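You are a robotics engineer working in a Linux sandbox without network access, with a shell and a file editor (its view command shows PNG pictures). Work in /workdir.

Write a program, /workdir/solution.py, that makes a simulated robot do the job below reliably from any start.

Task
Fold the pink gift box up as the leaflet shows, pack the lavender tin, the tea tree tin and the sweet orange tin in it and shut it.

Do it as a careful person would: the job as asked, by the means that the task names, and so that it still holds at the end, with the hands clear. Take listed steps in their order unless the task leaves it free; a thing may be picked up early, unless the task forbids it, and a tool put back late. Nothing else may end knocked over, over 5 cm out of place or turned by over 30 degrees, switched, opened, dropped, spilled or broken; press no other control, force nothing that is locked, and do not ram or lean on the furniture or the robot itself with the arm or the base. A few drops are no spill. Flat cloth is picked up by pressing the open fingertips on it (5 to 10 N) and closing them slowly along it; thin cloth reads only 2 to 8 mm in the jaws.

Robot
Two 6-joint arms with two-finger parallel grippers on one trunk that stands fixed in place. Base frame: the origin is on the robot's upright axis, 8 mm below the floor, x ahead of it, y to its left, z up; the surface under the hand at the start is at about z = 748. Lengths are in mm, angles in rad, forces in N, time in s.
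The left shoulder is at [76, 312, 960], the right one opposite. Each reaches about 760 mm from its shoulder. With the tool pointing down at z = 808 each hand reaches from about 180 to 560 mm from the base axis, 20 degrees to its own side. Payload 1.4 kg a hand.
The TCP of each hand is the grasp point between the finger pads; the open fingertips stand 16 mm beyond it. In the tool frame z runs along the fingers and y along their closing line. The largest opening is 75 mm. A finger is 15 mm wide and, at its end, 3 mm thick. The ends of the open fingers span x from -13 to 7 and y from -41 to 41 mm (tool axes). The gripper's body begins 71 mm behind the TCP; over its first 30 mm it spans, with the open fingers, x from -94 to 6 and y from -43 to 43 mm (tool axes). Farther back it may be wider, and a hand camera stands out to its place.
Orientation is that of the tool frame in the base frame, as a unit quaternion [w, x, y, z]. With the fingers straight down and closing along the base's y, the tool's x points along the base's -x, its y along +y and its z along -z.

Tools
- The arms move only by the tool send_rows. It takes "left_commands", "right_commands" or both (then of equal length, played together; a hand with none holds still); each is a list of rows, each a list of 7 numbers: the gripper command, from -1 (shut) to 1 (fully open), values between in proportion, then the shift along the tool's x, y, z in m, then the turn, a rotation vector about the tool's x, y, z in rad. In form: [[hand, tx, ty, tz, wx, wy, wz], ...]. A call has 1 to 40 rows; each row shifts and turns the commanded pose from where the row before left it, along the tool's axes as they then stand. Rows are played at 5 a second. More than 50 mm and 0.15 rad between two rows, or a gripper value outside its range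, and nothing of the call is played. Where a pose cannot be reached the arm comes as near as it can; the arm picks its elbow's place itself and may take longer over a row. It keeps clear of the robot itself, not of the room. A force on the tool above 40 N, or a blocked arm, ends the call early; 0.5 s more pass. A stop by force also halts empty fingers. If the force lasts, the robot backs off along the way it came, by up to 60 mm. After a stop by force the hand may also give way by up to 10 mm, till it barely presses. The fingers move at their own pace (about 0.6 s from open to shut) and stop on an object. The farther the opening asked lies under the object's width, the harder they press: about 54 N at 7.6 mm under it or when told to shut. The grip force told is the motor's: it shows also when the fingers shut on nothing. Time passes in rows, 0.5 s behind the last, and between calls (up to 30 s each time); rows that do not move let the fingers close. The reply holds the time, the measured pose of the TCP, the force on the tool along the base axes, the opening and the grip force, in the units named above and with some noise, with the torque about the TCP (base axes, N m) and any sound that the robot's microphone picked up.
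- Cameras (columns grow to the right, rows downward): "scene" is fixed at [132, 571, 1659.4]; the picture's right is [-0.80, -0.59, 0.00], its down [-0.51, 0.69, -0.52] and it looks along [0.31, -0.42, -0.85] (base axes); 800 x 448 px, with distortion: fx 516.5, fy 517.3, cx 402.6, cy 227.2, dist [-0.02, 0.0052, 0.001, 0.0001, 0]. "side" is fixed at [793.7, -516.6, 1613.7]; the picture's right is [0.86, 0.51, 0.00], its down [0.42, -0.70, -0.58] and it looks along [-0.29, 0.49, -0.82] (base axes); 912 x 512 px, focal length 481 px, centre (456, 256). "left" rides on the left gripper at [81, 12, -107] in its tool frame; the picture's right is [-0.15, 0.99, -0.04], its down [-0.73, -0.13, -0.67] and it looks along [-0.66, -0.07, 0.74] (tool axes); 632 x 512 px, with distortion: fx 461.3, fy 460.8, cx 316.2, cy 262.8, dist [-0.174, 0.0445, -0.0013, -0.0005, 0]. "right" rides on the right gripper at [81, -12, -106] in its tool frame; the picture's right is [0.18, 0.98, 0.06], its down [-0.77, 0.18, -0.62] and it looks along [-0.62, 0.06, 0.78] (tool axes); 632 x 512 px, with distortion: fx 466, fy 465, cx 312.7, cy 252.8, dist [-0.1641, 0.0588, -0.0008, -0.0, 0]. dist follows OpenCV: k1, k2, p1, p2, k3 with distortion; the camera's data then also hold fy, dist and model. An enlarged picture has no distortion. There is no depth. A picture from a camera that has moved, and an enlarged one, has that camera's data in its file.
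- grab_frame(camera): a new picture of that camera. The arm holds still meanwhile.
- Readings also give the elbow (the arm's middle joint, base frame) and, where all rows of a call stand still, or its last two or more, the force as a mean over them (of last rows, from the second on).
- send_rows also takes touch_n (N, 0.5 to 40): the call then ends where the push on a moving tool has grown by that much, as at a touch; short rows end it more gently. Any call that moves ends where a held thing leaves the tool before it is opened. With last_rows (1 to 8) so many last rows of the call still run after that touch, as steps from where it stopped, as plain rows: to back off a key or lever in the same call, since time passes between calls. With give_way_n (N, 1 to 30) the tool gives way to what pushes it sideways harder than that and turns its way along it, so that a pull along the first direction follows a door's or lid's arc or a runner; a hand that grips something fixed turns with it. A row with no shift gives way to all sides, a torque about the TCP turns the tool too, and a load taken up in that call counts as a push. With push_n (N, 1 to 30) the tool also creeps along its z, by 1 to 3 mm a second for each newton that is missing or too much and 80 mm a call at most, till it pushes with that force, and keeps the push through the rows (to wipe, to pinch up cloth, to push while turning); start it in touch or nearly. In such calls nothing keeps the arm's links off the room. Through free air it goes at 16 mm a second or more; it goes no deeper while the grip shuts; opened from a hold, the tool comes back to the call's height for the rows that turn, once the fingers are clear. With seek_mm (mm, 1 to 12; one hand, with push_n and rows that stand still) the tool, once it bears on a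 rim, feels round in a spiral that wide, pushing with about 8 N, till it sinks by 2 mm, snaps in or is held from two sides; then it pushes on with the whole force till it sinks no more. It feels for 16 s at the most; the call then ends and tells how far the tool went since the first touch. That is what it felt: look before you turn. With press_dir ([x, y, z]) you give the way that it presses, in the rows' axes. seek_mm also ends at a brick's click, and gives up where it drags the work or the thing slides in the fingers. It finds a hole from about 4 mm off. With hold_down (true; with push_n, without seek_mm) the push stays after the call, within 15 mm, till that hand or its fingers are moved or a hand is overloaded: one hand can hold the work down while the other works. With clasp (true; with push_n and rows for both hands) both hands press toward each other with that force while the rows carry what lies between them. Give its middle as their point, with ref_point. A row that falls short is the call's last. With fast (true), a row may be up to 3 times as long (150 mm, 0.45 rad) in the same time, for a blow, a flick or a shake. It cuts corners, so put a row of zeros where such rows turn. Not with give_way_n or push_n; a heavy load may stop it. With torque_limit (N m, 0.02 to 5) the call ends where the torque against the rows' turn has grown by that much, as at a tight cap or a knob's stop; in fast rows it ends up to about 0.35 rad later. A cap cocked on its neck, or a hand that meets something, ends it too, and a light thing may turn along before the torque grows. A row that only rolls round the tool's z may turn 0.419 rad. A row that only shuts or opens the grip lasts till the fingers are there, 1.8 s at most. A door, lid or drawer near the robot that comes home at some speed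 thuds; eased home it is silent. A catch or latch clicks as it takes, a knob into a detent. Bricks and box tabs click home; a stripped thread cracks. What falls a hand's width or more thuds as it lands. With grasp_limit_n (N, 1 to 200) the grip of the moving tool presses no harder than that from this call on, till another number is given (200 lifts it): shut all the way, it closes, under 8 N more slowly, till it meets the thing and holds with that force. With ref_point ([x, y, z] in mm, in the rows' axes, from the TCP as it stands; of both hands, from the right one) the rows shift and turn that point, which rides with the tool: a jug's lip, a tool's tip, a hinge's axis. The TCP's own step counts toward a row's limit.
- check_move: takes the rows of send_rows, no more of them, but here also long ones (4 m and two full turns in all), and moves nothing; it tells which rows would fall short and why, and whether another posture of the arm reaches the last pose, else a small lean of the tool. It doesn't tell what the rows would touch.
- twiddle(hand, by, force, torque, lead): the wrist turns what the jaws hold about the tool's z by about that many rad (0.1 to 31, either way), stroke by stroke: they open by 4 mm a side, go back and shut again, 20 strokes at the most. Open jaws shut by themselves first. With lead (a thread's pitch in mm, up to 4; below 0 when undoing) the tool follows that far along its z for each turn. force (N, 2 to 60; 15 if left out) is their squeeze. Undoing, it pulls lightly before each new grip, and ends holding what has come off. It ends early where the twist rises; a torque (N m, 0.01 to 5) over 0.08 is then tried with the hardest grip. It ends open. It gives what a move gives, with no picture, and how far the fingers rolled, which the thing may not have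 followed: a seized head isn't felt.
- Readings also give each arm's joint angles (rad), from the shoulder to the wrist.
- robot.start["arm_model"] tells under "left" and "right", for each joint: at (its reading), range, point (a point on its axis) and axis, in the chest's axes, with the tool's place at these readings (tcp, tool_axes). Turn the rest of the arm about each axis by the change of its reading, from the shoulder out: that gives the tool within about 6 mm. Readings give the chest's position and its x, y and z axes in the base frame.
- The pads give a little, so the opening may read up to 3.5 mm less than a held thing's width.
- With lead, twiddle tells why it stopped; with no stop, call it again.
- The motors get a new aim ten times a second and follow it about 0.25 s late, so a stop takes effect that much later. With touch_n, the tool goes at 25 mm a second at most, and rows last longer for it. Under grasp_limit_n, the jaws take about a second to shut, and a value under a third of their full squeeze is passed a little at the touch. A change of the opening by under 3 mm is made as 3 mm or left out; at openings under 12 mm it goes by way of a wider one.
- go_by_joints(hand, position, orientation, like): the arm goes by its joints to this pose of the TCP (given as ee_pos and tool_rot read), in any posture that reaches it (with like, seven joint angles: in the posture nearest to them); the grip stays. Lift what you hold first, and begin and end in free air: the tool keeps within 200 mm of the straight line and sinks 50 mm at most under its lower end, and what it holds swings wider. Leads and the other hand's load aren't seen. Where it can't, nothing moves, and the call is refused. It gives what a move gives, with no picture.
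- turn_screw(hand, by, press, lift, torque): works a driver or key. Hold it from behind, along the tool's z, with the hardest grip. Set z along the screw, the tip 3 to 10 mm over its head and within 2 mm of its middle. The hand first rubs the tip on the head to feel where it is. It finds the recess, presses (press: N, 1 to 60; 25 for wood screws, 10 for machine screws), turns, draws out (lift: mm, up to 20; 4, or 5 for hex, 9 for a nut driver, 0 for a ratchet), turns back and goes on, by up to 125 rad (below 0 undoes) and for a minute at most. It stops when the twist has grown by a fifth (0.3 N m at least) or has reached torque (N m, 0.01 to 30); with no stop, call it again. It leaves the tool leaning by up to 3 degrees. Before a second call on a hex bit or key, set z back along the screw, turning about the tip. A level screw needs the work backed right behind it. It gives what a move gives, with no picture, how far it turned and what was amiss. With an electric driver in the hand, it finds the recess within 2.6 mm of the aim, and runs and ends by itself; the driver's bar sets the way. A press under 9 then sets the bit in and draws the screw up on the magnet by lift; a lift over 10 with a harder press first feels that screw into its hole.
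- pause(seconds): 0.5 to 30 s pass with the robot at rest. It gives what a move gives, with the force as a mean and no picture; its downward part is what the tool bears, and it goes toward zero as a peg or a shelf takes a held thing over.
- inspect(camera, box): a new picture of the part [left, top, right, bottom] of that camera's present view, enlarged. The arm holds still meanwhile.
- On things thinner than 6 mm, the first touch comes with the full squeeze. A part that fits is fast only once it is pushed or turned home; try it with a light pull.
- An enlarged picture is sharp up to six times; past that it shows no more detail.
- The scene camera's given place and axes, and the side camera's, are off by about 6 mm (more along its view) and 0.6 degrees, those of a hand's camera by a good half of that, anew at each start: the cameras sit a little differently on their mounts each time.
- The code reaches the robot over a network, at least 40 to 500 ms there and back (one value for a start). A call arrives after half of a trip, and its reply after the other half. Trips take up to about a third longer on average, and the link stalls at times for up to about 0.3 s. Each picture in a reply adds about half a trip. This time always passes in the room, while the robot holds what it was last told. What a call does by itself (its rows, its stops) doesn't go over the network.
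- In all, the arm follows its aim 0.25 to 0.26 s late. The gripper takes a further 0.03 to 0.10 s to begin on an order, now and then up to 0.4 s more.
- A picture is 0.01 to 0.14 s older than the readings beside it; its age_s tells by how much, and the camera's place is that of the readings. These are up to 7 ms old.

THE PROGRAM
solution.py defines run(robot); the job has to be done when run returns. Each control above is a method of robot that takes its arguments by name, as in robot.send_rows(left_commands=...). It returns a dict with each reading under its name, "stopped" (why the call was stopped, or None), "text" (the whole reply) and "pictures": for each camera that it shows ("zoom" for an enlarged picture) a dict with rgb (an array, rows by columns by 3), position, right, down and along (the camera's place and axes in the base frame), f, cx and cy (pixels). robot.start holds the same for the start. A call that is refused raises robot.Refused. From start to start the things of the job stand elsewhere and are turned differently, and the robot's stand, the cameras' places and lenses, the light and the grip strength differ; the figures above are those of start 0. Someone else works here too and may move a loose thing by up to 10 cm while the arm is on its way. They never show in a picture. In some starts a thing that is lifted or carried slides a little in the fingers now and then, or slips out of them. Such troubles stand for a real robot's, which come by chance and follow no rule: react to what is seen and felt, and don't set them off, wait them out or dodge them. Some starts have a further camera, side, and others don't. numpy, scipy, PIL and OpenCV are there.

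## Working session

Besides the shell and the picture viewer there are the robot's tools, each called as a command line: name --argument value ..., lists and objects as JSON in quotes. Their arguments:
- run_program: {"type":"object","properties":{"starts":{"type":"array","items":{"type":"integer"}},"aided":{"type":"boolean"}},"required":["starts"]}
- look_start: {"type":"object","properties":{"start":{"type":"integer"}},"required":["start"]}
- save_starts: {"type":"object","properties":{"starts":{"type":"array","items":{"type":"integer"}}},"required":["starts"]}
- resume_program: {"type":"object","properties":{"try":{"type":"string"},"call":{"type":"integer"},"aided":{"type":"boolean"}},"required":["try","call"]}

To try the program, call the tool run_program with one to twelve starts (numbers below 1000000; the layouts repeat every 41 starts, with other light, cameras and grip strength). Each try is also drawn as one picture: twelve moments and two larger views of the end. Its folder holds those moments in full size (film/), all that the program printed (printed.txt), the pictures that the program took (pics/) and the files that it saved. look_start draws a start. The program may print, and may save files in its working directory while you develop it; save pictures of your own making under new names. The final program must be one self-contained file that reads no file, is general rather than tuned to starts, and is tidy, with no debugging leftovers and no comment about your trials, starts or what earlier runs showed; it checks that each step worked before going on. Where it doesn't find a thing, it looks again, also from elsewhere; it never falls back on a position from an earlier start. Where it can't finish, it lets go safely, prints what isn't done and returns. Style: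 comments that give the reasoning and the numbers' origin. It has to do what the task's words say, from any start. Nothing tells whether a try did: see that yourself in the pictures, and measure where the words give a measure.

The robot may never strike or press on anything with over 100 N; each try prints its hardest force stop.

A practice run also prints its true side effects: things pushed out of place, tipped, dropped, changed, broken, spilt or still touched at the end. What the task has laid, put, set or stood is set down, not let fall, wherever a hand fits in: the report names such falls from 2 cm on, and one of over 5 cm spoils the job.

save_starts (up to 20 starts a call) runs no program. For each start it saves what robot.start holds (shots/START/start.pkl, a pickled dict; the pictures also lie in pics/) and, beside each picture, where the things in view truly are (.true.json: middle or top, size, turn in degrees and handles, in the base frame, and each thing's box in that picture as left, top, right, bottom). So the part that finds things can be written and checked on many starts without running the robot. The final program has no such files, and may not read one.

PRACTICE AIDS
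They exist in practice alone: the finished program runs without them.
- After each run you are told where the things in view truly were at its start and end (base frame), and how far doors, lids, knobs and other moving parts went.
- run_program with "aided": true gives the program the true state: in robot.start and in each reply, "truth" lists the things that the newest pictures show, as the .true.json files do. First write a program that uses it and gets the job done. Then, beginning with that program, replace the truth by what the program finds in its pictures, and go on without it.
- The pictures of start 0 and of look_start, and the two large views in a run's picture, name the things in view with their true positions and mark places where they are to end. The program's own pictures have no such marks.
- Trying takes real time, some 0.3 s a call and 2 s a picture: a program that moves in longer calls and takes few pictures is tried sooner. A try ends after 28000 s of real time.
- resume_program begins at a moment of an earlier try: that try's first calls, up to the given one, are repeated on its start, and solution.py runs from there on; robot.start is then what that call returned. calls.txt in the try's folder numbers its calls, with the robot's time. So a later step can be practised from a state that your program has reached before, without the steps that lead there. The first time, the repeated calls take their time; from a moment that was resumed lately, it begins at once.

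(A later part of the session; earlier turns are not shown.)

View /workdir/pics/w.png

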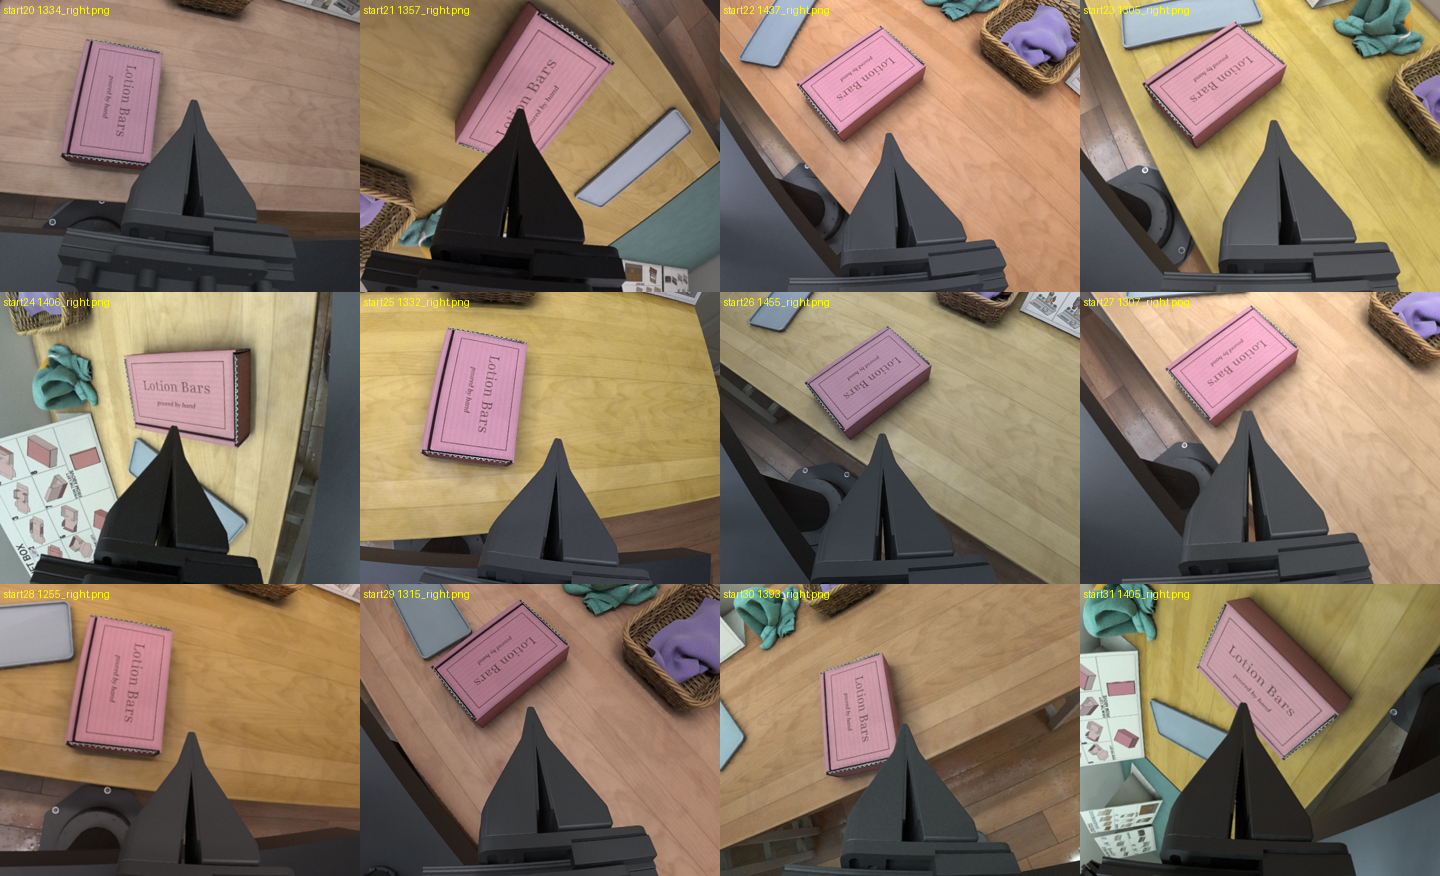

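run_program --starts '[427,428,431,442,443,444,445,446,447,448,449,450]'

```text
start 427: the program ran to its end; ended at 2314 s after 1591 calls; force stops 0; side effects: none; picture: runs/102_start427/film.png
truly, at the start (base frame, mm): pink gift box middle [326.0, -320.0, 747.0], turned 171.0 degrees; lavender tin middle [373.0, 66.0, 759.0], turned 163.0 degrees; pink gift box inside top [325.0, -321.0, 749.0], turned 171.0 degrees; tea tree tin middle [367.0, 0.0, 759.0], turned -165.0 degrees; sweet orange tin middle [325.0, -92.0, 759.0], turned 43.0 degrees; tin tray middle [357.0, 8.0, 751.0], turned -14.0 degrees; pink gift box right side middle [207.0, -300.0, 747.0], turned to 0.0 degrees (shut 90.0, open 0.0); pink gift box right front ear middle [221.0, -214.0, 747.0], turned to -0.0 degrees (shut 90.0, open 0.0); pink gift box front wall middle [340.0, -235.0, 747.0], turned to -0.0 degrees (shut 90.0, open 0.0); pink gift box inner wall middle [348.0, -181.0, 747.0], turned to -0.0 degrees (shut 90.0, open 0.0); pink gift box wall top middle [344.0, -208.0, 747.0], turned to -0.0 degrees (shut 90.0, open 0.0); pink gift box right back ear middle [193.0, -384.0, 747.0], turned to 0.0 degrees (shut 90.0, open 0.0); pink gift box back wall middle [312.0, -404.0, 747.0], turned to -0.0 degrees (shut 90.0, open 0.0); pink gift box left side middle [445.0, -339.0, 747.0], turned to 0.0 degrees (shut 90.0, open 0.0); pink gift box left front ear middle [459.0, -253.0, 747.0], turned to -0.0 degrees (shut 90.0, open 0.0); pink gift box right lid wing middle [190.0, -469.0, 747.0], turned to 0.0 degrees (shut 90.0, open 0.0)
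truly, at the end (base frame, mm): pink gift box middle [393.0, -248.0, 747.0], turned 163.0 degrees; lavender tin middle [445.0, -267.0, 757.0], turned 83.0 degrees; pink gift box inside top [393.0, -249.0, 749.0], turned 163.0 degrees; tea tree tin middle [338.0, -237.0, 757.0], turned -142.0 degrees; sweet orange tin middle [390.0, -251.0, 757.0], turned -37.0 degrees; pink gift box right back ear middle [309.0, -283.0, 772.0], turned to 89.4 degrees (shut 90.0, open 0.0); pink gift box back wall middle [375.0, -308.0, 772.0], turned to 87.2 degrees (shut 90.0, open 0.0); pink gift box lid middle [391.0, -255.0, 798.0], turned to 90.7 degrees (shut 90.0, open 0.0); pink gift box right lid wing middle [303.0, -224.0, 780.0], turned to 87.8 degrees (shut 90.0, open 0.0); pink gift box left back ear middle [443.0, -324.0, 772.0], turned to 89.4 degrees (shut 90.0, open 0.0); pink gift box right side middle [301.0, -219.0, 772.0], turned to 89.8 degrees (shut 90.0, open 0.0); pink gift box wall top middle [410.0, -192.0, 796.0], turned to 89.9 degrees (shut 90.0, open 0.0); pink gift box left lid wing middle [481.0, -279.0, 780.0], turned to 87.7 degrees (shut 90.0, open 0.0); pink gift box lid flap middle [408.0, -200.0, 780.0], turned to 88.6 degrees (shut 90.0, open 0.0); pink gift box left side middle [486.0, -276.0, 772.0], turned to 89.3 degrees (shut 90.0, open 0.0); pink gift box inner wall middle [409.0, -195.0, 772.0], turned to 89.3 degrees (shut 90.0, open 0.0)
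truly, parts that move: pink gift box right side turns from 90 (shut) to 0 (open) degrees: 0 at the start, 0 to 158 on the way, 89.8 at the end; pink gift box right front ear turns from 90 (shut) to 0 (open) degrees: -0 at the start, -68.7 to 138.7 on the way, 89.6 at the end; pink gift box front wall turns from 90 (shut) to 0 (open) degrees: -0 at the start, -3.2 to 91.4 on the way, 89.4 at the end; pink gift box inner wall turns from 90 (shut) to 0 (open) degrees: -0 at the start, -0 to 109.1 on the way, 89.3 at the end; pink gift box wall top turns from 90 (shut) to 0 (open) degrees: -0 at the start, -0.1 to 98.1 on the way, 89.9 at the end; pink gift box right back ear turns from 90 (shut) to 0 (open) degrees: 0 at the start, -68.7 to 157.5 on the way, 89.4 at the end; pink gift box back wall turns from 90 (shut) to 0 (open) degrees: -0 at the start, -1.4 to 90.5 on the way, 87.2 at the end; pink gift box left side turns from 90 (shut) to 0 (open) degrees: 0 at the start, 0 to 146.5 on the way, 89.3 at the end
Backing off: the right fingers have closed on nothing
The box is folded, packed and shut.

start 428: the program ran to its end; ended at 2700 s after 1407 calls; force stops 0; side effects: none; picture: runs/102_start428/film.png
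truly, at the start (base frame, mm): pink gift box middle [495.0, -85.0, 751.0], turned -155.0 degrees; lavender tin middle [440.0, 213.0, 763.0], turned -11.0 degrees; pink gift box inside top [496.0, -86.0, 752.0], turned -155.0 degrees; tea tree tin middle [414.0, 401.0, 763.0], turned -140.0 degrees; sweet orange tin middle [423.0, 280.0, 763.0], turned -51.0 degrees; pink gift box right front ear middle [349.0, -56.0, 751.0], turned to -0.0 degrees (shut 90.0, open 0.0); tin tray middle [435.0, 301.0, 755.0], turned -164.0 degrees; pink gift box right side middle [385.0, -135.0, 751.0], turned to 0.0 degrees (shut 90.0, open 0.0); pink gift box wall top middle [448.0, 18.0, 751.0], turned to -0.0 degrees (shut 90.0, open 0.0); pink gift box inner wall middle [436.0, 42.0, 751.0], turned to -0.0 degrees (shut 90.0, open 0.0); pink gift box front wall middle [459.0, -7.0, 751.0], turned to -0.0 degrees (shut 90.0, open 0.0); pink gift box right back ear middle [421.0, -213.0, 751.0], turned to 0.0 degrees (shut 90.0, open 0.0); pink gift box back wall middle [531.0, -163.0, 751.0], turned to -0.0 degrees (shut 90.0, open 0.0); pink gift box right lid wing middle [466.0, -284.0, 751.0], turned to 0.0 degrees (shut 90.0, open 0.0); pink gift box left front ear middle [568.0, 45.0, 751.0], turned to -0.0 degrees (shut 90.0, open 0.0); pink gift box left side middle [605.0, -34.0, 751.0], turned to 0.0 degrees (shut 90.0, open 0.0)
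truly, at the end (base frame, mm): pink gift box middle [397.0, -89.0, 751.0], turned 173.0 degrees; lavender tin middle [448.0, -101.0, 761.0], turned 127.0 degrees; pink gift box inside top [397.0, -91.0, 752.0], turned 173.0 degrees; tea tree tin middle [343.0, -88.0, 761.0], turned -137.0 degrees; sweet orange tin middle [398.0, -93.0, 761.0], turned 52.0 degrees; tin tray middle [436.0, 301.0, 755.0], turned -164.0 degrees; pink gift box right back ear middle [321.0, -139.0, 775.0], turned to 89.4 degrees (shut 90.0, open 0.0); pink gift box back wall middle [389.0, -152.0, 775.0], turned to 87.2 degrees (shut 90.0, open 0.0); pink gift box left back ear middle [459.0, -156.0, 775.0], turned to 89.4 degrees (shut 90.0, open 0.0); pink gift box lid middle [396.0, -97.0, 801.0], turned to 90.4 degrees (shut 90.0, open 0.0); pink gift box right lid wing middle [305.0, -81.0, 784.0], turned to 87.7 degrees (shut 90.0, open 0.0); pink gift box right side middle [301.0, -77.0, 775.0], turned to 89.3 degrees (shut 90.0, open 0.0); pink gift box left lid wing middle [488.0, -105.0, 784.0], turned to 90.0 degrees (shut 90.0, open 0.0); pink gift box left side middle [493.0, -101.0, 775.0], turned to 89.3 degrees (shut 90.0, open 0.0); box leaflet middle [684.0, 363.0, 882.0], turned -94.0 degrees; pink gift box wall top middle [405.0, -31.0, 799.0], turned to 86.0 degrees (shut 90.0, open 0.0)
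truly, parts that move: pink gift box right front ear turns from 90 (shut) to 0 (open) degrees: -0 at the start, -29.9 to 137.6 on the way, 89.6 at the end; pink gift box right side turns from 90 (shut) to 0 (open) degrees: 0 at the start, 0 to 149.2 on the way, 89.3 at the end; pink gift box wall top turns from 90 (shut) to 0 (open) degrees: -0 at the start, -0.1 to 98.2 on the way, 86 at the end; pink gift box inner wall turns from 90 (shut) to 0 (open) degrees: -0 at the start, -0 to 105 on the way, 93.1 at the end; pink gift box front wall turns from 90 (shut) to 0 (open) degrees: -0 at the start, -2.6 to 90.7 on the way, 89.4 at the end; pink gift box right back ear turns from 90 (shut) to 0 (open) degrees: 0 at the start, -30.2 to 147.3 on the way, 89.4 at the end; pink gift box back wall turns from 90 (shut) to 0 (open) degrees: -0 at the start, -0.4 to 90.5 on the way, 87.2 at the end; pink gift box right lid wing turns from 90 (shut) to 0 (open) degrees: 0 at the start, 0 to 145.3 on the way, 87.7 at the end
The box is folded, packed and shut.

start 431: the program ran to its end; ended at 1960 s after 1222 calls; force stops 0; side effects: none; picture: runs/102_start431/film.png
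truly, at the start (base frame, mm): pink gift box middle [431.0, -110.0, 745.0], turned -9.0 degrees; lavender tin middle [516.0, 214.0, 757.0], turned 29.0 degrees; pink gift box inside top [431.0, -108.0, 746.0], turned -9.0 degrees; tea tree tin middle [441.0, 216.0, 757.0], turned 5.0 degrees; sweet orange tin middle [368.0, 249.0, 757.0], turned 112.0 degrees; pink gift box left side middle [312.0, -91.0, 745.0], turned to 0.0 degrees (shut 90.0, open 0.0); pink gift box left back ear middle [325.0, -6.0, 745.0], turned to 0.0 degrees (shut 90.0, open 0.0); pink gift box left front ear middle [298.0, -177.0, 745.0], turned to -0.0 degrees (shut 90.0, open 0.0); pink gift box left lid wing middle [349.0, 75.0, 745.0], turned to 0.0 degrees (shut 90.0, open 0.0); pink gift box back wall middle [444.0, -25.0, 745.0], turned to -0.0 degrees (shut 90.0, open 0.0); pink gift box front wall middle [417.0, -194.0, 745.0], turned to -0.0 degrees (shut 90.0, open 0.0); pink gift box lid middle [457.0, 54.0, 745.0], turned to -0.0 degrees (shut 90.0, open 0.0); pink gift box wall top middle [413.0, -221.0, 745.0], turned to -0.0 degrees (shut 90.0, open 0.0); pink gift box inner wall middle [409.0, -248.0, 745.0], turned to -0.0 degrees (shut 90.0, open 0.0); tin tray middle [449.0, 212.0, 749.0], turned -100.0 degrees; pink gift box lid flap middle [469.0, 130.0, 745.0], turned to 0.0 degrees (shut 90.0, open 0.0)
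truly, at the end (base frame, mm): pink gift box middle [369.0, -73.0, 745.0], turned 178.0 degrees; lavender tin middle [427.0, -77.0, 755.0], turned 68.0 degrees; pink gift box inside top [369.0, -74.0, 746.0], turned 178.0 degrees; tea tree tin middle [316.0, -75.0, 755.0], turned 52.0 degrees; sweet orange tin middle [372.0, -77.0, 755.0], turned -139.0 degrees; tin tray middle [447.0, 216.0, 749.0], turned -100.0 degrees; pink gift box right back ear middle [297.0, -129.0, 769.0], turned to 89.4 degrees (shut 90.0, open 0.0); pink gift box back wall middle [367.0, -135.0, 769.0], turned to 87.3 degrees (shut 90.0, open 0.0); pink gift box left back ear middle [437.0, -133.0, 769.0], turned to 89.4 degrees (shut 90.0, open 0.0); pink gift box lid middle [369.0, -80.0, 794.0], turned to 91.8 degrees (shut 90.0, open 0.0); pink gift box right lid wing middle [276.0, -74.0, 776.0], turned to 88.4 degrees (shut 90.0, open 0.0); pink gift box right side middle [272.0, -70.0, 769.0], turned to 89.4 degrees (shut 90.0, open 0.0); pink gift box left lid wing middle [461.0, -80.0, 776.0], turned to 90.1 degrees (shut 90.0, open 0.0); pink gift box left side middle [466.0, -76.0, 769.0], turned to 89.4 degrees (shut 90.0, open 0.0); pink gift box wall top middle [371.0, -14.0, 793.0], turned to 89.3 degrees (shut 90.0, open 0.0); pink gift box lid flap middle [371.0, -23.0, 775.0], turned to 87.7 degrees (shut 90.0, open 0.0)
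truly, parts that move: pink gift box left side turns from 90 (shut) to 0 (open) degrees: 0 at the start, 0 to 148.5 on the way, 89.4 at the end; pink gift box left back ear turns from 90 (shut) to 0 (open) degrees: 0 at the start, -35.1 to 138.4 on the way, 89.4 at the end; pink gift box left front ear turns from 90 (shut) to 0 (open) degrees: -0 at the start, -35.1 to 157.8 on the way, 89.6 at the end; pink gift box left lid wing turns from 90 (shut) to 0 (open) degrees: 0 at the start, 0 to 155.3 on the way, 90.1 at the end; pink gift box back wall turns from 90 (shut) to 0 (open) degrees: -0 at the start, -0.7 to 90.6 on the way, 87.3 at the end; pink gift box front wall turns from 90 (shut) to 0 (open) degrees: -0 at the start, -3.5 to 91.2 on the way, 89.4 at the end; pink gift box lid turns from 90 (shut) to 0 (open) degrees: -0 at the start, -0.1 to 91.8 on the way, 91.8 at the end; pink gift box wall top turns from 90 (shut) to 0 (open) degrees: -0 at the start, -0.1 to 95.6 on the way, 89.3 at the end
The box is folded, packed and shut.

start 442: the program ran to its end; ended at 3310 s after 1928 calls; force stops 0; side effects: none; picture: runs/102_start442/film.png
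truly, at the start (base frame, mm): pink gift box middle [489.0, -137.0, 735.0], turned -173.0 degrees; lavender tin middle [535.0, 169.0, 747.0], turned -45.0 degrees; pink gift box inside top [489.0, -138.0, 737.0], turned -173.0 degrees; tea tree tin middle [370.0, 260.0, 747.0], turned 139.0 degrees; sweet orange tin middle [443.0, 233.0, 747.0], turned -138.0 degrees; tin tray middle [458.0, 230.0, 739.0], turned 66.0 degrees; pink gift box right front ear middle [359.0, -64.0, 735.0], turned to -0.0 degrees (shut 90.0, open 0.0); pink gift box right side middle [369.0, -151.0, 735.0], turned to 0.0 degrees (shut 90.0, open 0.0); pink gift box inner wall middle [472.0, 3.0, 735.0], turned to -0.0 degrees (shut 90.0, open 0.0); pink gift box wall top middle [476.0, -24.0, 735.0], turned to -0.0 degrees (shut 90.0, open 0.0); pink gift box right back ear middle [379.0, -235.0, 735.0], turned to 0.0 degrees (shut 90.0, open 0.0); pink gift box front wall middle [479.0, -51.0, 735.0], turned to -0.0 degrees (shut 90.0, open 0.0); pink gift box back wall middle [499.0, -222.0, 735.0], turned to -0.0 degrees (shut 90.0, open 0.0); pink gift box left front ear middle [598.0, -36.0, 735.0], turned to -0.0 degrees (shut 90.0, open 0.0); pink gift box right lid wing middle [400.0, -317.0, 735.0], turned to 0.0 degrees (shut 90.0, open 0.0); pink gift box lid middle [508.0, -302.0, 735.0], turned to -0.0 degrees (shut 90.0, open 0.0)
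truly, at the end (base frame, mm): pink gift box middle [385.0, -102.0, 735.0], turned 178.0 degrees; lavender tin middle [441.0, -108.0, 745.0], turned -113.0 degrees; pink gift box inside top [385.0, -103.0, 737.0], turned 178.0 degrees; tea tree tin middle [332.0, -107.0, 745.0], turned 135.0 degrees; sweet orange tin middle [386.0, -106.0, 745.0], turned -180.0 degrees; pink gift box right back ear middle [313.0, -157.0, 759.0], turned to 89.4 degrees (shut 90.0, open 0.0); pink gift box back wall middle [383.0, -164.0, 759.0], turned to 87.4 degrees (shut 90.0, open 0.0); tin tray middle [458.0, 230.0, 739.0], turned 66.0 degrees; pink gift box left back ear middle [452.0, -163.0, 759.0], turned to 89.4 degrees (shut 90.0, open 0.0); pink gift box lid middle [385.0, -109.0, 783.0], turned to 93.2 degrees (shut 90.0, open 0.0); pink gift box right lid wing middle [293.0, -102.0, 765.0], turned to 89.4 degrees (shut 90.0, open 0.0); pink gift box right side middle [289.0, -98.0, 759.0], turned to 89.9 degrees (shut 90.0, open 0.0); pink gift box left lid wing middle [477.0, -110.0, 765.0], turned to 90.6 degrees (shut 90.0, open 0.0); pink gift box left side middle [482.0, -106.0, 759.0], turned to 90.0 degrees (shut 90.0, open 0.0); pink gift box wall top middle [388.0, -43.0, 783.0], turned to 86.6 degrees (shut 90.0, open 0.0); pink gift box lid flap middle [388.0, -51.0, 762.0], turned to 86.5 degrees (shut 90.0, open 0.0)
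truly, parts that move: pink gift box right front ear turns from 90 (shut) to 0 (open) degrees: -0 at the start, -53.4 to 137.4 on the way, 89.6 at the end; pink gift box right side turns from 90 (shut) to 0 (open) degrees: 0 at the start, 0 to 155.6 on the way, 89.9 at the end; pink gift box inner wall turns from 90 (shut) to 0 (open) degrees: -0 at the start, -0 to 109.8 on the way, 92.5 at the end; pink gift box wall top turns from 90 (shut) to 0 (open) degrees: -0 at the start, -0 to 97.5 on the way, 86.6 at the end; pink gift box right back ear turns from 90 (shut) to 0 (open) degrees: 0 at the start, -53.8 to 147.3 on the way, 89.4 at the end; pink gift box front wall turns from 90 (shut) to 0 (open) degrees: -0 at the start, -3.2 to 90.9 on the way, 89.4 at the end; pink gift box back wall turns from 90 (shut) to 0 (open) degrees: -0 at the start, -2.3 to 90.6 on the way, 87.4 at the end; pink gift box left front ear turns from 90 (shut) to 0 (open) degrees: -0 at the start, -70.1 to 135.7 on the way, 89.6 at the end
Backing off: the box is not as it was
Backing off: the lid does not stay shut
Backing off: the box is not as it was
Backing off: the box is not as it was
Backing off: the lid does not stay shut
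Backing off: the box is not as it was
Backing off: the box is not as it was
Backing off: the lid does not stay shut
Not done: shutting the lid

start 443: the program ran to its end; ended at 2078 s after 1221 calls; force stops 0; side effects: none; picture: runs/102_start443/film.png
truly, at the start (base frame, mm): pink gift box middle [352.0, -161.0, 741.0], turned -159.0 degrees; lavender tin middle [462.0, 55.0, 753.0], turned 179.0 degrees; pink gift box inside top [352.0, -163.0, 743.0], turned -159.0 degrees; tea tree tin middle [445.0, 135.0, 753.0], turned 167.0 degrees; sweet orange tin middle [364.0, 206.0, 753.0], turned 94.0 degrees; pink gift box front wall middle [322.0, -81.0, 741.0], turned to -0.0 degrees (shut 90.0, open 0.0); pink gift box wall top middle [312.0, -56.0, 741.0], turned to -0.0 degrees (shut 90.0, open 0.0); pink gift box right front ear middle [208.0, -122.0, 741.0], turned to -0.0 degrees (shut 90.0, open 0.0); pink gift box inner wall middle [302.0, -30.0, 741.0], turned to -0.0 degrees (shut 90.0, open 0.0); pink gift box right side middle [239.0, -204.0, 741.0], turned to 0.0 degrees (shut 90.0, open 0.0); pink gift box back wall middle [382.0, -242.0, 741.0], turned to -0.0 degrees (shut 90.0, open 0.0); pink gift box left front ear middle [434.0, -37.0, 741.0], turned to -0.0 degrees (shut 90.0, open 0.0); pink gift box right back ear middle [269.0, -284.0, 741.0], turned to 0.0 degrees (shut 90.0, open 0.0); pink gift box left side middle [465.0, -119.0, 741.0], turned to 0.0 degrees (shut 90.0, open 0.0); tin tray middle [433.0, 136.0, 745.0], turned 37.0 degrees; pink gift box left back ear middle [495.0, -199.0, 741.0], turned to 0.0 degrees (shut 90.0, open 0.0)
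truly, at the end (base frame, mm): pink gift box middle [373.0, -108.0, 741.0], turned 173.0 degrees; lavender tin middle [429.0, -119.0, 751.0], turned 104.0 degrees; pink gift box inside top [372.0, -110.0, 743.0], turned 173.0 degrees; tea tree tin middle [316.0, -103.0, 751.0], turned -76.0 degrees; sweet orange tin middle [371.0, -113.0, 751.0], turned -151.0 degrees; pink gift box back wall middle [365.0, -170.0, 765.0], turned to 87.2 degrees (shut 90.0, open 0.0); pink gift box right back ear middle [297.0, -158.0, 765.0], turned to 89.4 degrees (shut 90.0, open 0.0); pink gift box left back ear middle [435.0, -174.0, 765.0], turned to 89.4 degrees (shut 90.0, open 0.0); pink gift box lid middle [372.0, -115.0, 791.0], turned to 90.8 degrees (shut 90.0, open 0.0); pink gift box right lid wing middle [280.0, -101.0, 774.0], turned to 88.8 degrees (shut 90.0, open 0.0); pink gift box right side middle [277.0, -97.0, 765.0], turned to 89.9 degrees (shut 90.0, open 0.0); pink gift box left lid wing middle [464.0, -123.0, 774.0], turned to 89.6 degrees (shut 90.0, open 0.0); tin tray middle [432.0, 135.0, 745.0], turned 37.0 degrees; pink gift box left side middle [469.0, -120.0, 765.0], turned to 89.4 degrees (shut 90.0, open 0.0); pink gift box wall top middle [380.0, -50.0, 789.0], turned to 88.0 degrees (shut 90.0, open 0.0); pink gift box lid flap middle [379.0, -58.0, 773.0], turned to 88.5 degrees (shut 90.0, open 0.0)
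truly, parts that move: pink gift box front wall turns from 90 (shut) to 0 (open) degrees: -0 at the start, -2.8 to 91.2 on the way, 89.4 at the end; pink gift box wall top turns from 90 (shut) to 0 (open) degrees: -0 at the start, -0.1 to 97.6 on the way, 88 at the end; pink gift box right front ear turns from 90 (shut) to 0 (open) degrees: -0 at the start, -76.1 to 135.9 on the way, 89.6 at the end; pink gift box inner wall turns from 90 (shut) to 0 (open) degrees: -0 at the start, -0 to 109.9 on the way, 91.1 at the end; pink gift box right side turns from 90 (shut) to 0 (open) degrees: 0 at the start, 0 to 160.2 on the way, 89.9 at the end; pink gift box back wall turns from 90 (shut) to 0 (open) degrees: -0 at the start, -0.4 to 90.6 on the way, 87.2 at the end; pink gift box left front ear turns from 90 (shut) to 0 (open) degrees: -0 at the start, -29 to 157.2 on the way, 89.6 at the end; pink gift box right back ear turns from 90 (shut) to 0 (open) degrees: 0 at the start, -76.1 to 158 on the way, 89.4 at the end
The box is folded, packed and shut.

start 444: the program ran to its end; ended at 2026 s after 1389 calls; force stops 0; side effects: none; picture: runs/102_start444/film.png
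truly, at the start (base frame, mm): pink gift box middle [453.0, -36.0, 749.0], turned 172.0 degrees; lavender tin middle [447.0, 207.0, 761.0], turned 27.0 degrees; pink gift box inside top [453.0, -38.0, 750.0], turned 172.0 degrees; tea tree tin middle [361.0, 188.0, 761.0], turned -84.0 degrees; sweet orange tin middle [280.0, 176.0, 761.0], turned -78.0 degrees; pink gift box right back ear middle [322.0, -103.0, 749.0], turned to 0.0 degrees (shut 90.0, open 0.0); pink gift box right side middle [334.0, -19.0, 749.0], turned to 0.0 degrees (shut 90.0, open 0.0); pink gift box right lid wing middle [321.0, -188.0, 749.0], turned to 0.0 degrees (shut 90.0, open 0.0); pink gift box back wall middle [441.0, -121.0, 749.0], turned to -0.0 degrees (shut 90.0, open 0.0); tin tray middle [359.0, 211.0, 753.0], turned -82.0 degrees; pink gift box lid middle [429.0, -201.0, 749.0], turned to -0.0 degrees (shut 90.0, open 0.0); pink gift box right front ear middle [346.0, 68.0, 749.0], turned to -0.0 degrees (shut 90.0, open 0.0); pink gift box front wall middle [465.0, 49.0, 749.0], turned to -0.0 degrees (shut 90.0, open 0.0); pink gift box lid flap middle [419.0, -276.0, 749.0], turned to 0.0 degrees (shut 90.0, open 0.0); pink gift box wall top middle [469.0, 76.0, 749.0], turned to -0.0 degrees (shut 90.0, open 0.0); pink gift box left back ear middle [560.0, -138.0, 749.0], turned to 0.0 degrees (shut 90.0, open 0.0)
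truly, at the end (base frame, mm): pink gift box middle [386.0, -74.0, 749.0], turned 177.0 degrees; lavender tin middle [443.0, -81.0, 759.0], turned 75.0 degrees; pink gift box inside top [386.0, -76.0, 750.0], turned 177.0 degrees; tea tree tin middle [328.0, -76.0, 759.0], turned -149.0 degrees; sweet orange tin middle [386.0, -75.0, 759.0], turned -107.0 degrees; tin tray middle [359.0, 211.0, 753.0], turned -82.0 degrees; pink gift box right back ear middle [314.0, -130.0, 773.0], turned to 89.4 degrees (shut 90.0, open 0.0); pink gift box back wall middle [383.0, -137.0, 773.0], turned to 87.2 degrees (shut 90.0, open 0.0); pink gift box left back ear middle [453.0, -136.0, 773.0], turned to 89.4 degrees (shut 90.0, open 0.0); pink gift box lid middle [386.0, -82.0, 799.0], turned to 90.5 degrees (shut 90.0, open 0.0); pink gift box right lid wing middle [294.0, -74.0, 782.0], turned to 88.3 degrees (shut 90.0, open 0.0); pink gift box right side middle [290.0, -70.0, 773.0], turned to 90.4 degrees (shut 90.0, open 0.0); box leaflet middle [682.0, 374.0, 880.0], turned -68.0 degrees; pink gift box left lid wing middle [479.0, -83.0, 782.0], turned to 87.7 degrees (shut 90.0, open 0.0); pink gift box left side middle [483.0, -79.0, 773.0], turned to 89.4 degrees (shut 90.0, open 0.0); pink gift box wall top middle [389.0, -16.0, 797.0], turned to 87.3 degrees (shut 90.0, open 0.0)
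truly, parts that move: pink gift box right back ear turns from 90 (shut) to 0 (open) degrees: 0 at the start, -48.1 to 147 on the way, 89.4 at the end; pink gift box right side turns from 90 (shut) to 0 (open) degrees: 0 at the start, 0 to 153.6 on the way, 90.4 at the end; pink gift box right lid wing turns from 90 (shut) to 0 (open) degrees: 0 at the start, 0 to 158 on the way, 88.3 at the end; pink gift box back wall turns from 90 (shut) to 0 (open) degrees: -0 at the start, -0.3 to 90.6 on the way, 87.2 at the end; pink gift box lid turns from 90 (shut) to 0 (open) degrees: -0 at the start, -0.3 to 91.5 on the way, 90.5 at the end; pink gift box right front ear turns from 90 (shut) to 0 (open) degrees: -0 at the start, -47.7 to 137.8 on the way, 89.6 at the end; pink gift box front wall turns from 90 (shut) to 0 (open) degrees: -0 at the start, -4 to 91.3 on the way, 89.4 at the end; pink gift box lid flap turns from 90 (shut) to 0 (open) degrees: 0 at the start, 0 to 128.6 on the way, 88.7 at the end
Backing off: the sweet orange tin is not where it was
The box is folded, packed and shut.

start 445: the program ran to its end; ended at 2079 s after 1325 calls; force stops 0; side effects: none; picture: runs/102_start445/film.png
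truly, at the start (base frame, mm): pink gift box middle [444.0, -183.0, 740.0], turned 173.0 degrees; lavender tin middle [528.0, 256.0, 752.0], turned 138.0 degrees; pink gift box inside top [444.0, -185.0, 742.0], turned 173.0 degrees; tea tree tin middle [515.0, 177.0, 752.0], turned 164.0 degrees; sweet orange tin middle [485.0, 120.0, 752.0], turned 59.0 degrees; pink gift box right side middle [324.0, -168.0, 740.0], turned to 0.0 degrees (shut 90.0, open 0.0); pink gift box right front ear middle [335.0, -81.0, 740.0], turned to -0.0 degrees (shut 90.0, open 0.0); pink gift box right back ear middle [314.0, -253.0, 740.0], turned to 0.0 degrees (shut 90.0, open 0.0); pink gift box front wall middle [455.0, -98.0, 740.0], turned to -0.0 degrees (shut 90.0, open 0.0); pink gift box wall top middle [458.0, -71.0, 740.0], turned to -0.0 degrees (shut 90.0, open 0.0); pink gift box inner wall middle [462.0, -44.0, 740.0], turned to -0.0 degrees (shut 90.0, open 0.0); pink gift box back wall middle [433.0, -268.0, 740.0], turned to -0.0 degrees (shut 90.0, open 0.0); pink gift box right lid wing middle [314.0, -337.0, 740.0], turned to 0.0 degrees (shut 90.0, open 0.0); pink gift box lid middle [423.0, -348.0, 740.0], turned to -0.0 degrees (shut 90.0, open 0.0); pink gift box left side middle [564.0, -198.0, 740.0], turned to 0.0 degrees (shut 90.0, open 0.0); pink gift box left front ear middle [575.0, -111.0, 740.0], turned to -0.0 degrees (shut 90.0, open 0.0)
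truly, at the end (base frame, mm): pink gift box middle [380.0, -91.0, 740.0], turned 174.0 degrees; lavender tin middle [434.0, -104.0, 750.0], turned 80.0 degrees; pink gift box inside top [379.0, -92.0, 742.0], turned 174.0 degrees; tea tree tin middle [323.0, -89.0, 750.0], turned 108.0 degrees; sweet orange tin middle [382.0, -94.0, 750.0], turned 106.0 degrees; pink gift box back wall middle [372.0, -153.0, 764.0], turned to 87.2 degrees (shut 90.0, open 0.0); pink gift box right back ear middle [304.0, -141.0, 764.0], turned to 89.4 degrees (shut 90.0, open 0.0); pink gift box left back ear middle [442.0, -157.0, 764.0], turned to 89.4 degrees (shut 90.0, open 0.0); pink gift box lid middle [379.0, -98.0, 790.0], turned to 91.1 degrees (shut 90.0, open 0.0); pink gift box right lid wing middle [288.0, -84.0, 772.0], turned to 89.9 degrees (shut 90.0, open 0.0); tin tray middle [512.0, 192.0, 744.0], turned 175.0 degrees; pink gift box right side middle [284.0, -80.0, 764.0], turned to 90.0 degrees (shut 90.0, open 0.0); pink gift box left lid wing middle [470.0, -105.0, 772.0], turned to 90.5 degrees (shut 90.0, open 0.0); pink gift box left side middle [475.0, -102.0, 764.0], turned to 90.0 degrees (shut 90.0, open 0.0); pink gift box wall top middle [386.0, -33.0, 789.0], turned to 85.4 degrees (shut 90.0, open 0.0); pink gift box lid flap middle [385.0, -41.0, 772.0], turned to 88.3 degrees (shut 90.0, open 0.0)
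truly, parts that move: pink gift box right side turns from 90 (shut) to 0 (open) degrees: 0 at the start, 0 to 160.8 on the way, 90 at the end; pink gift box right front ear turns from 90 (shut) to 0 (open) degrees: -0 at the start, -78.3 to 147.6 on the way, 89.6 at the end; pink gift box right back ear turns from 90 (shut) to 0 (open) degrees: 0 at the start, -78.3 to 156.8 on the way, 89.4 at the end; pink gift box front wall turns from 90 (shut) to 0 (open) degrees: -0 at the start, -3.1 to 90.6 on the way, 89.4 at the end; pink gift box wall top turns from 90 (shut) to 0 (open) degrees: -0 at the start, -0.1 to 97 on the way, 85.4 at the end; pink gift box inner wall turns from 90 (shut) to 0 (open) degrees: -0 at the start, -0.1 to 110.1 on the way, 93.8 at the end; pink gift box back wall turns from 90 (shut) to 0 (open) degrees: -0 at the start, -1.1 to 90.6 on the way, 87.2 at the end; pink gift box right lid wing turns from 90 (shut) to 0 (open) degrees: 0 at the start, 0 to 154.7 on the way, 89.9 at the end
The box is folded, packed and shut.

start 446: the program ran to its end; ended at 2183 s after 1174 calls; force stops 0; side effects: none; picture: runs/102_start446/film.png
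truly, at the start (base frame, mm): pink gift box middle [400.0, 86.0, 751.0], turned -170.0 degrees; lavender tin middle [434.0, 403.0, 763.0], turned -77.0 degrees; pink gift box inside top [401.0, 84.0, 753.0], turned -170.0 degrees; tea tree tin middle [335.0, 493.0, 763.0], turned -117.0 degrees; sweet orange tin middle [495.0, 360.0, 763.0], turned 137.0 degrees; pink gift box right side middle [281.0, 66.0, 751.0], turned to 0.0 degrees (shut 90.0, open 0.0); pink gift box right back ear middle [296.0, -18.0, 751.0], turned to 0.0 degrees (shut 90.0, open 0.0); pink gift box right front ear middle [267.0, 152.0, 751.0], turned to -0.0 degrees (shut 90.0, open 0.0); tin tray middle [414.0, 414.0, 755.0], turned -129.0 degrees; pink gift box back wall middle [415.0, 1.0, 751.0], turned to -0.0 degrees (shut 90.0, open 0.0); pink gift box right lid wing middle [320.0, -99.0, 751.0], turned to 0.0 degrees (shut 90.0, open 0.0); pink gift box front wall middle [386.0, 170.0, 751.0], turned to -0.0 degrees (shut 90.0, open 0.0); pink gift box wall top middle [382.0, 197.0, 751.0], turned to -0.0 degrees (shut 90.0, open 0.0); pink gift box inner wall middle [377.0, 224.0, 751.0], turned to -0.0 degrees (shut 90.0, open 0.0); pink gift box lid middle [428.0, -78.0, 751.0], turned to -0.0 degrees (shut 90.0, open 0.0); pink gift box left side middle [519.0, 106.0, 751.0], turned to 0.0 degrees (shut 90.0, open 0.0)
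truly, at the end (base frame, mm): pink gift box middle [387.0, -50.0, 751.0], turned 179.0 degrees; lavender tin middle [444.0, -55.0, 761.0], turned -16.0 degrees; pink gift box inside top [387.0, -52.0, 753.0], turned 179.0 degrees; tea tree tin middle [330.0, -53.0, 761.0], turned 110.0 degrees; sweet orange tin middle [385.0, -54.0, 761.0], turned 83.0 degrees; tin tray middle [414.0, 414.0, 755.0], turned -129.0 degrees; pink gift box right back ear middle [317.0, -107.0, 775.0], turned to 89.4 degrees (shut 90.0, open 0.0); pink gift box back wall middle [386.0, -113.0, 776.0], turned to 87.2 degrees (shut 90.0, open 0.0); pink gift box left back ear middle [456.0, -110.0, 775.0], turned to 89.4 degrees (shut 90.0, open 0.0); pink gift box lid middle [387.0, -58.0, 801.0], turned to 90.8 degrees (shut 90.0, open 0.0); pink gift box right lid wing middle [295.0, -52.0, 784.0], turned to 89.7 degrees (shut 90.0, open 0.0); pink gift box right side middle [291.0, -48.0, 776.0], turned to 89.9 degrees (shut 90.0, open 0.0); pink gift box left lid wing middle [479.0, -56.0, 784.0], turned to 90.6 degrees (shut 90.0, open 0.0); pink gift box wall top middle [389.0, 8.0, 800.0], turned to 88.6 degrees (shut 90.0, open 0.0); pink gift box right front ear middle [321.0, 9.0, 775.0], turned to 89.6 degrees (shut 90.0, open 0.0); pink gift box left side middle [484.0, -52.0, 776.0], turned to 89.8 degrees (shut 90.0, open 0.0)
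truly, parts that move: pink gift box right side turns from 90 (shut) to 0 (open) degrees: 0 at the start, 0 to 153.7 on the way, 89.9 at the end; pink gift box right back ear turns from 90 (shut) to 0 (open) degrees: 0 at the start, -46.9 to 136.9 on the way, 89.4 at the end; pink gift box right front ear turns from 90 (shut) to 0 (open) degrees: -0 at the start, -46.5 to 137.7 on the way, 89.6 at the end; pink gift box back wall turns from 90 (shut) to 0 (open) degrees: -0 at the start, -0.3 to 90.6 on the way, 87.2 at the end; pink gift box right lid wing turns from 90 (shut) to 0 (open) degrees: 0 at the start, 0 to 154.2 on the way, 89.7 at the end; pink gift box front wall turns from 90 (shut) to 0 (open) degrees: -0 at the start, -5 to 91.3 on the way, 89.4 at the end; pink gift box wall top turns from 90 (shut) to 0 (open) degrees: -0 at the start, -0.1 to 97.3 on the way, 88.6 at the end; pink gift box inner wall turns from 90 (shut) to 0 (open) degrees: -0 at the start, -0 to 110.7 on the way, 90.5 at the end
The box is folded, packed and shut.

start 447: the program ran to its end; ended at 2383 s after 1328 calls; force stops 0; side effects: none; picture: runs/102_start447/film.png
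truly, at the start (base frame, mm): pink gift box middle [386.0, -89.0, 733.0], turned 175.0 degrees; lavender tin middle [459.0, 243.0, 745.0], turned -97.0 degrees; pink gift box inside top [386.0, -91.0, 735.0], turned 175.0 degrees; tea tree tin middle [510.0, 206.0, 745.0], turned -7.0 degrees; sweet orange tin middle [397.0, 324.0, 745.0], turned -56.0 degrees; tin tray middle [466.0, 252.0, 737.0], turned -141.0 degrees; pink gift box right side middle [266.0, -79.0, 733.0], turned to 0.0 degrees (shut 90.0, open 0.0); pink gift box right front ear middle [274.0, 8.0, 733.0], turned to -0.0 degrees (shut 90.0, open 0.0); pink gift box right back ear middle [259.0, -163.0, 733.0], turned to 0.0 degrees (shut 90.0, open 0.0); pink gift box front wall middle [394.0, -4.0, 733.0], turned to -0.0 degrees (shut 90.0, open 0.0); pink gift box inner wall middle [399.0, 50.0, 733.0], turned to -0.0 degrees (shut 90.0, open 0.0); pink gift box wall top middle [396.0, 24.0, 733.0], turned to -0.0 degrees (shut 90.0, open 0.0); pink gift box back wall middle [379.0, -175.0, 733.0], turned to -0.0 degrees (shut 90.0, open 0.0); pink gift box right lid wing middle [262.0, -248.0, 733.0], turned to 0.0 degrees (shut 90.0, open 0.0); pink gift box lid middle [372.0, -255.0, 733.0], turned to -0.0 degrees (shut 90.0, open 0.0); pink gift box left side middle [507.0, -100.0, 733.0], turned to 0.0 degrees (shut 90.0, open 0.0)
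truly, at the end (base frame, mm): pink gift box middle [383.0, -104.0, 733.0], turned 178.0 degrees; lavender tin middle [439.0, -112.0, 743.0], turned -112.0 degrees; pink gift box inside top [383.0, -105.0, 735.0], turned 178.0 degrees; tea tree tin middle [324.0, -104.0, 743.0], turned 98.0 degrees; sweet orange tin middle [379.0, -106.0, 743.0], turned -129.0 degrees; pink gift box right back ear middle [311.0, -159.0, 757.0], turned to 89.4 degrees (shut 90.0, open 0.0); tin tray middle [466.0, 252.0, 737.0], turned -141.0 degrees; pink gift box back wall middle [380.0, -166.0, 757.0], turned to 87.2 degrees (shut 90.0, open 0.0); pink gift box left back ear middle [450.0, -165.0, 758.0], turned to 89.4 degrees (shut 90.0, open 0.0); pink gift box lid middle [383.0, -111.0, 783.0], turned to 91.5 degrees (shut 90.0, open 0.0); pink gift box right lid wing middle [291.0, -104.0, 765.0], turned to 89.1 degrees (shut 90.0, open 0.0); pink gift box right side middle [287.0, -100.0, 757.0], turned to 90.1 degrees (shut 90.0, open 0.0); pink gift box left lid wing middle [474.0, -111.0, 765.0], turned to 92.0 degrees (shut 90.0, open 0.0); pink gift box left side middle [480.0, -107.0, 757.0], turned to 89.4 degrees (shut 90.0, open 0.0); pink gift box wall top middle [385.0, -45.0, 782.0], turned to 85.6 degrees (shut 90.0, open 0.0); pink gift box lid flap middle [385.0, -53.0, 764.0], turned to 88.0 degrees (shut 90.0, open 0.0)
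truly, parts that move: pink gift box right side turns from 90 (shut) to 0 (open) degrees: 0 at the start, 0 to 152.8 on the way, 90.1 at the end; pink gift box right front ear turns from 90 (shut) to 0 (open) degrees: -0 at the start, -43.5 to 147.4 on the way, 89.6 at the end; pink gift box right back ear turns from 90 (shut) to 0 (open) degrees: 0 at the start, -43.9 to 136.7 on the way, 89.4 at the end; pink gift box front wall turns from 90 (shut) to 0 (open) degrees: -0 at the start, -1.9 to 90.6 on the way, 89.4 at the end; pink gift box inner wall turns from 90 (shut) to 0 (open) degrees: -0 at the start, -0 to 109.3 on the way, 93.5 at the end; pink gift box wall top turns from 90 (shut) to 0 (open) degrees: -0 at the start, -0.1 to 97.9 on the way, 85.6 at the end; pink gift box back wall turns from 90 (shut) to 0 (open) degrees: -0 at the start, -1.9 to 90.6 on the way, 87.2 at the end; pink gift box right lid wing turns from 90 (shut) to 0 (open) degrees: 0 at the start, 0 to 152.6 on the way, 89.1 at the end
The box is folded, packed and shut.

start 448: the program ran to its end; ended at 1894 s after 1181 calls; force stops 0; side effects: none; picture: runs/102_start448/film.png
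truly, at the start (base frame, mm): pink gift box middle [372.0, -172.0, 748.0], turned 148.0 degrees; lavender tin middle [366.0, 161.0, 760.0], turned -74.0 degrees; pink gift box inside top [371.0, -174.0, 749.0], turned 148.0 degrees; tea tree tin middle [507.0, 210.0, 760.0], turned -35.0 degrees; sweet orange tin middle [436.0, 178.0, 760.0], turned 1.0 degrees; pink gift box right side middle [270.0, -108.0, 748.0], turned to 0.0 degrees (shut 90.0, open 0.0); pink gift box right front ear middle [317.0, -34.0, 748.0], turned to -0.0 degrees (shut 90.0, open 0.0); pink gift box front wall middle [418.0, -100.0, 748.0], turned to -0.0 degrees (shut 90.0, open 0.0); pink gift box wall top middle [433.0, -77.0, 748.0], turned to -0.0 degrees (shut 90.0, open 0.0); pink gift box right back ear middle [225.0, -180.0, 748.0], turned to 0.0 degrees (shut 90.0, open 0.0); pink gift box inner wall middle [447.0, -54.0, 748.0], turned to -0.0 degrees (shut 90.0, open 0.0); pink gift box back wall middle [327.0, -245.0, 748.0], turned to -0.0 degrees (shut 90.0, open 0.0); tin tray middle [440.0, 167.0, 752.0], turned 105.0 degrees; pink gift box right lid wing middle [189.0, -257.0, 748.0], turned to 0.0 degrees (shut 90.0, open 0.0); pink gift box left side middle [474.0, -237.0, 748.0], turned to 0.0 degrees (shut 90.0, open 0.0); pink gift box left front ear middle [521.0, -163.0, 748.0], turned to -0.0 degrees (shut 90.0, open 0.0)
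truly, at the end (base frame, mm): pink gift box middle [377.0, -120.0, 748.0], turned 178.0 degrees; lavender tin middle [434.0, -125.0, 758.0], turned -105.0 degrees; pink gift box inside top [377.0, -122.0, 749.0], turned 178.0 degrees; tea tree tin middle [320.0, -121.0, 758.0], turned 38.0 degrees; sweet orange tin middle [377.0, -123.0, 758.0], turned 116.0 degrees; pink gift box right back ear middle [305.0, -176.0, 771.0], turned to 89.4 degrees (shut 90.0, open 0.0); pink gift box back wall middle [374.0, -183.0, 772.0], turned to 87.2 degrees (shut 90.0, open 0.0); pink gift box left back ear middle [444.0, -181.0, 772.0], turned to 89.4 degrees (shut 90.0, open 0.0); pink gift box lid middle [377.0, -127.0, 798.0], turned to 90.7 degrees (shut 90.0, open 0.0); pink gift box right side middle [281.0, -116.0, 772.0], turned to 90.4 degrees (shut 90.0, open 0.0); tin tray middle [440.0, 167.0, 752.0], turned 105.0 degrees; pink gift box left lid wing middle [469.0, -128.0, 780.0], turned to 89.5 degrees (shut 90.0, open 0.0); pink gift box left side middle [473.0, -124.0, 772.0], turned to 89.7 degrees (shut 90.0, open 0.0); pink gift box wall top middle [379.0, -62.0, 796.0], turned to 88.6 degrees (shut 90.0, open 0.0); pink gift box lid flap middle [379.0, -70.0, 780.0], turned to 88.6 degrees (shut 90.0, open 0.0); pink gift box right front ear middle [312.0, -59.0, 772.0], turned to 89.6 degrees (shut 90.0, open 0.0)
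truly, parts that move: pink gift box right side turns from 90 (shut) to 0 (open) degrees: 0 at the start, 0 to 156.5 on the way, 90.4 at the end; pink gift box right front ear turns from 90 (shut) to 0 (open) degrees: -0 at the start, -55.2 to 157.3 on the way, 89.6 at the end; pink gift box front wall turns from 90 (shut) to 0 (open) degrees: -0 at the start, -1.1 to 90.6 on the way, 89.4 at the end; pink gift box wall top turns from 90 (shut) to 0 (open) degrees: -0 at the start, -0 to 97.7 on the way, 88.6 at the end; pink gift box right back ear turns from 90 (shut) to 0 (open) degrees: 0 at the start, -55.6 to 136.7 on the way, 89.4 at the end; pink gift box inner wall turns from 90 (shut) to 0 (open) degrees: -0 at the start, -0 to 110.4 on the way, 90.6 at the end; pink gift box back wall turns from 90 (shut) to 0 (open) degrees: -0 at the start, -0.8 to 90.6 on the way, 87.2 at the end; pink gift box right lid wing turns from 90 (shut) to 0 (open) degrees: 0 at the start, 0 to 156.5 on the way, 88.2 at the end
The box is folded, packed and shut.

start 449: the program ran to its end; ended at 2106 s after 1201 calls; force stops 0; side effects: none; picture: runs/102_start449/film.png
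truly, at the start (base frame, mm): pink gift box middle [511.0, -197.0, 745.0], turned 143.0 degrees; lavender tin middle [361.0, 117.0, 757.0], turned 18.0 degrees; pink gift box inside top [510.0, -198.0, 746.0], turned 143.0 degrees; tea tree tin middle [443.0, 123.0, 757.0], turned 22.0 degrees; sweet orange tin middle [523.0, 175.0, 757.0], turned -161.0 degrees; pink gift box right back ear middle [364.0, -192.0, 745.0], turned to 0.0 degrees (shut 90.0, open 0.0); pink gift box right side middle [415.0, -124.0, 745.0], turned to 0.0 degrees (shut 90.0, open 0.0); pink gift box right lid wing middle [322.0, -265.0, 745.0], turned to 0.0 degrees (shut 90.0, open 0.0); pink gift box right front ear middle [468.0, -54.0, 745.0], turned to -0.0 degrees (shut 90.0, open 0.0); pink gift box back wall middle [459.0, -265.0, 745.0], turned to -0.0 degrees (shut 90.0, open 0.0); pink gift box lid middle [410.0, -329.0, 745.0], turned to -0.0 degrees (shut 90.0, open 0.0); pink gift box lid flap middle [364.0, -390.0, 745.0], turned to 0.0 degrees (shut 90.0, open 0.0); pink gift box front wall middle [563.0, -129.0, 745.0], turned to -0.0 degrees (shut 90.0, open 0.0); pink gift box wall top middle [579.0, -107.0, 745.0], turned to -0.0 degrees (shut 90.0, open 0.0); pink gift box inner wall middle [596.0, -85.0, 745.0], turned to -0.0 degrees (shut 90.0, open 0.0); pink gift box left back ear middle [555.0, -338.0, 745.0], turned to 0.0 degrees (shut 90.0, open 0.0)
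truly, at the end (base frame, mm): pink gift box middle [392.0, -112.0, 745.0], turned 178.0 degrees; lavender tin middle [450.0, -117.0, 755.0], turned -26.0 degrees; pink gift box inside top [392.0, -114.0, 746.0], turned 178.0 degrees; tea tree tin middle [337.0, -113.0, 755.0], turned 111.0 degrees; sweet orange tin middle [394.0, -114.0, 755.0], turned -62.0 degrees; pink gift box right back ear middle [321.0, -168.0, 769.0], turned to 89.4 degrees (shut 90.0, open 0.0); pink gift box back wall middle [391.0, -175.0, 769.0], turned to 87.2 degrees (shut 90.0, open 0.0); pink gift box lid middle [392.0, -119.0, 795.0], turned to 90.6 degrees (shut 90.0, open 0.0); pink gift box left back ear middle [460.0, -172.0, 769.0], turned to 89.4 degrees (shut 90.0, open 0.0); pink gift box right lid wing middle [301.0, -113.0, 777.0], turned to 90.7 degrees (shut 90.0, open 0.0); pink gift box right side middle [296.0, -109.0, 769.0], turned to 90.0 degrees (shut 90.0, open 0.0); tin tray middle [454.0, 144.0, 749.0], turned 104.0 degrees; pink gift box left lid wing middle [484.0, -118.0, 777.0], turned to 91.4 degrees (shut 90.0, open 0.0); pink gift box left side middle [489.0, -114.0, 769.0], turned to 90.0 degrees (shut 90.0, open 0.0); pink gift box wall top middle [394.0, -53.0, 793.0], turned to 90.6 degrees (shut 90.0, open 0.0); pink gift box lid flap middle [394.0, -62.0, 777.0], turned to 88.6 degrees (shut 90.0, open 0.0)
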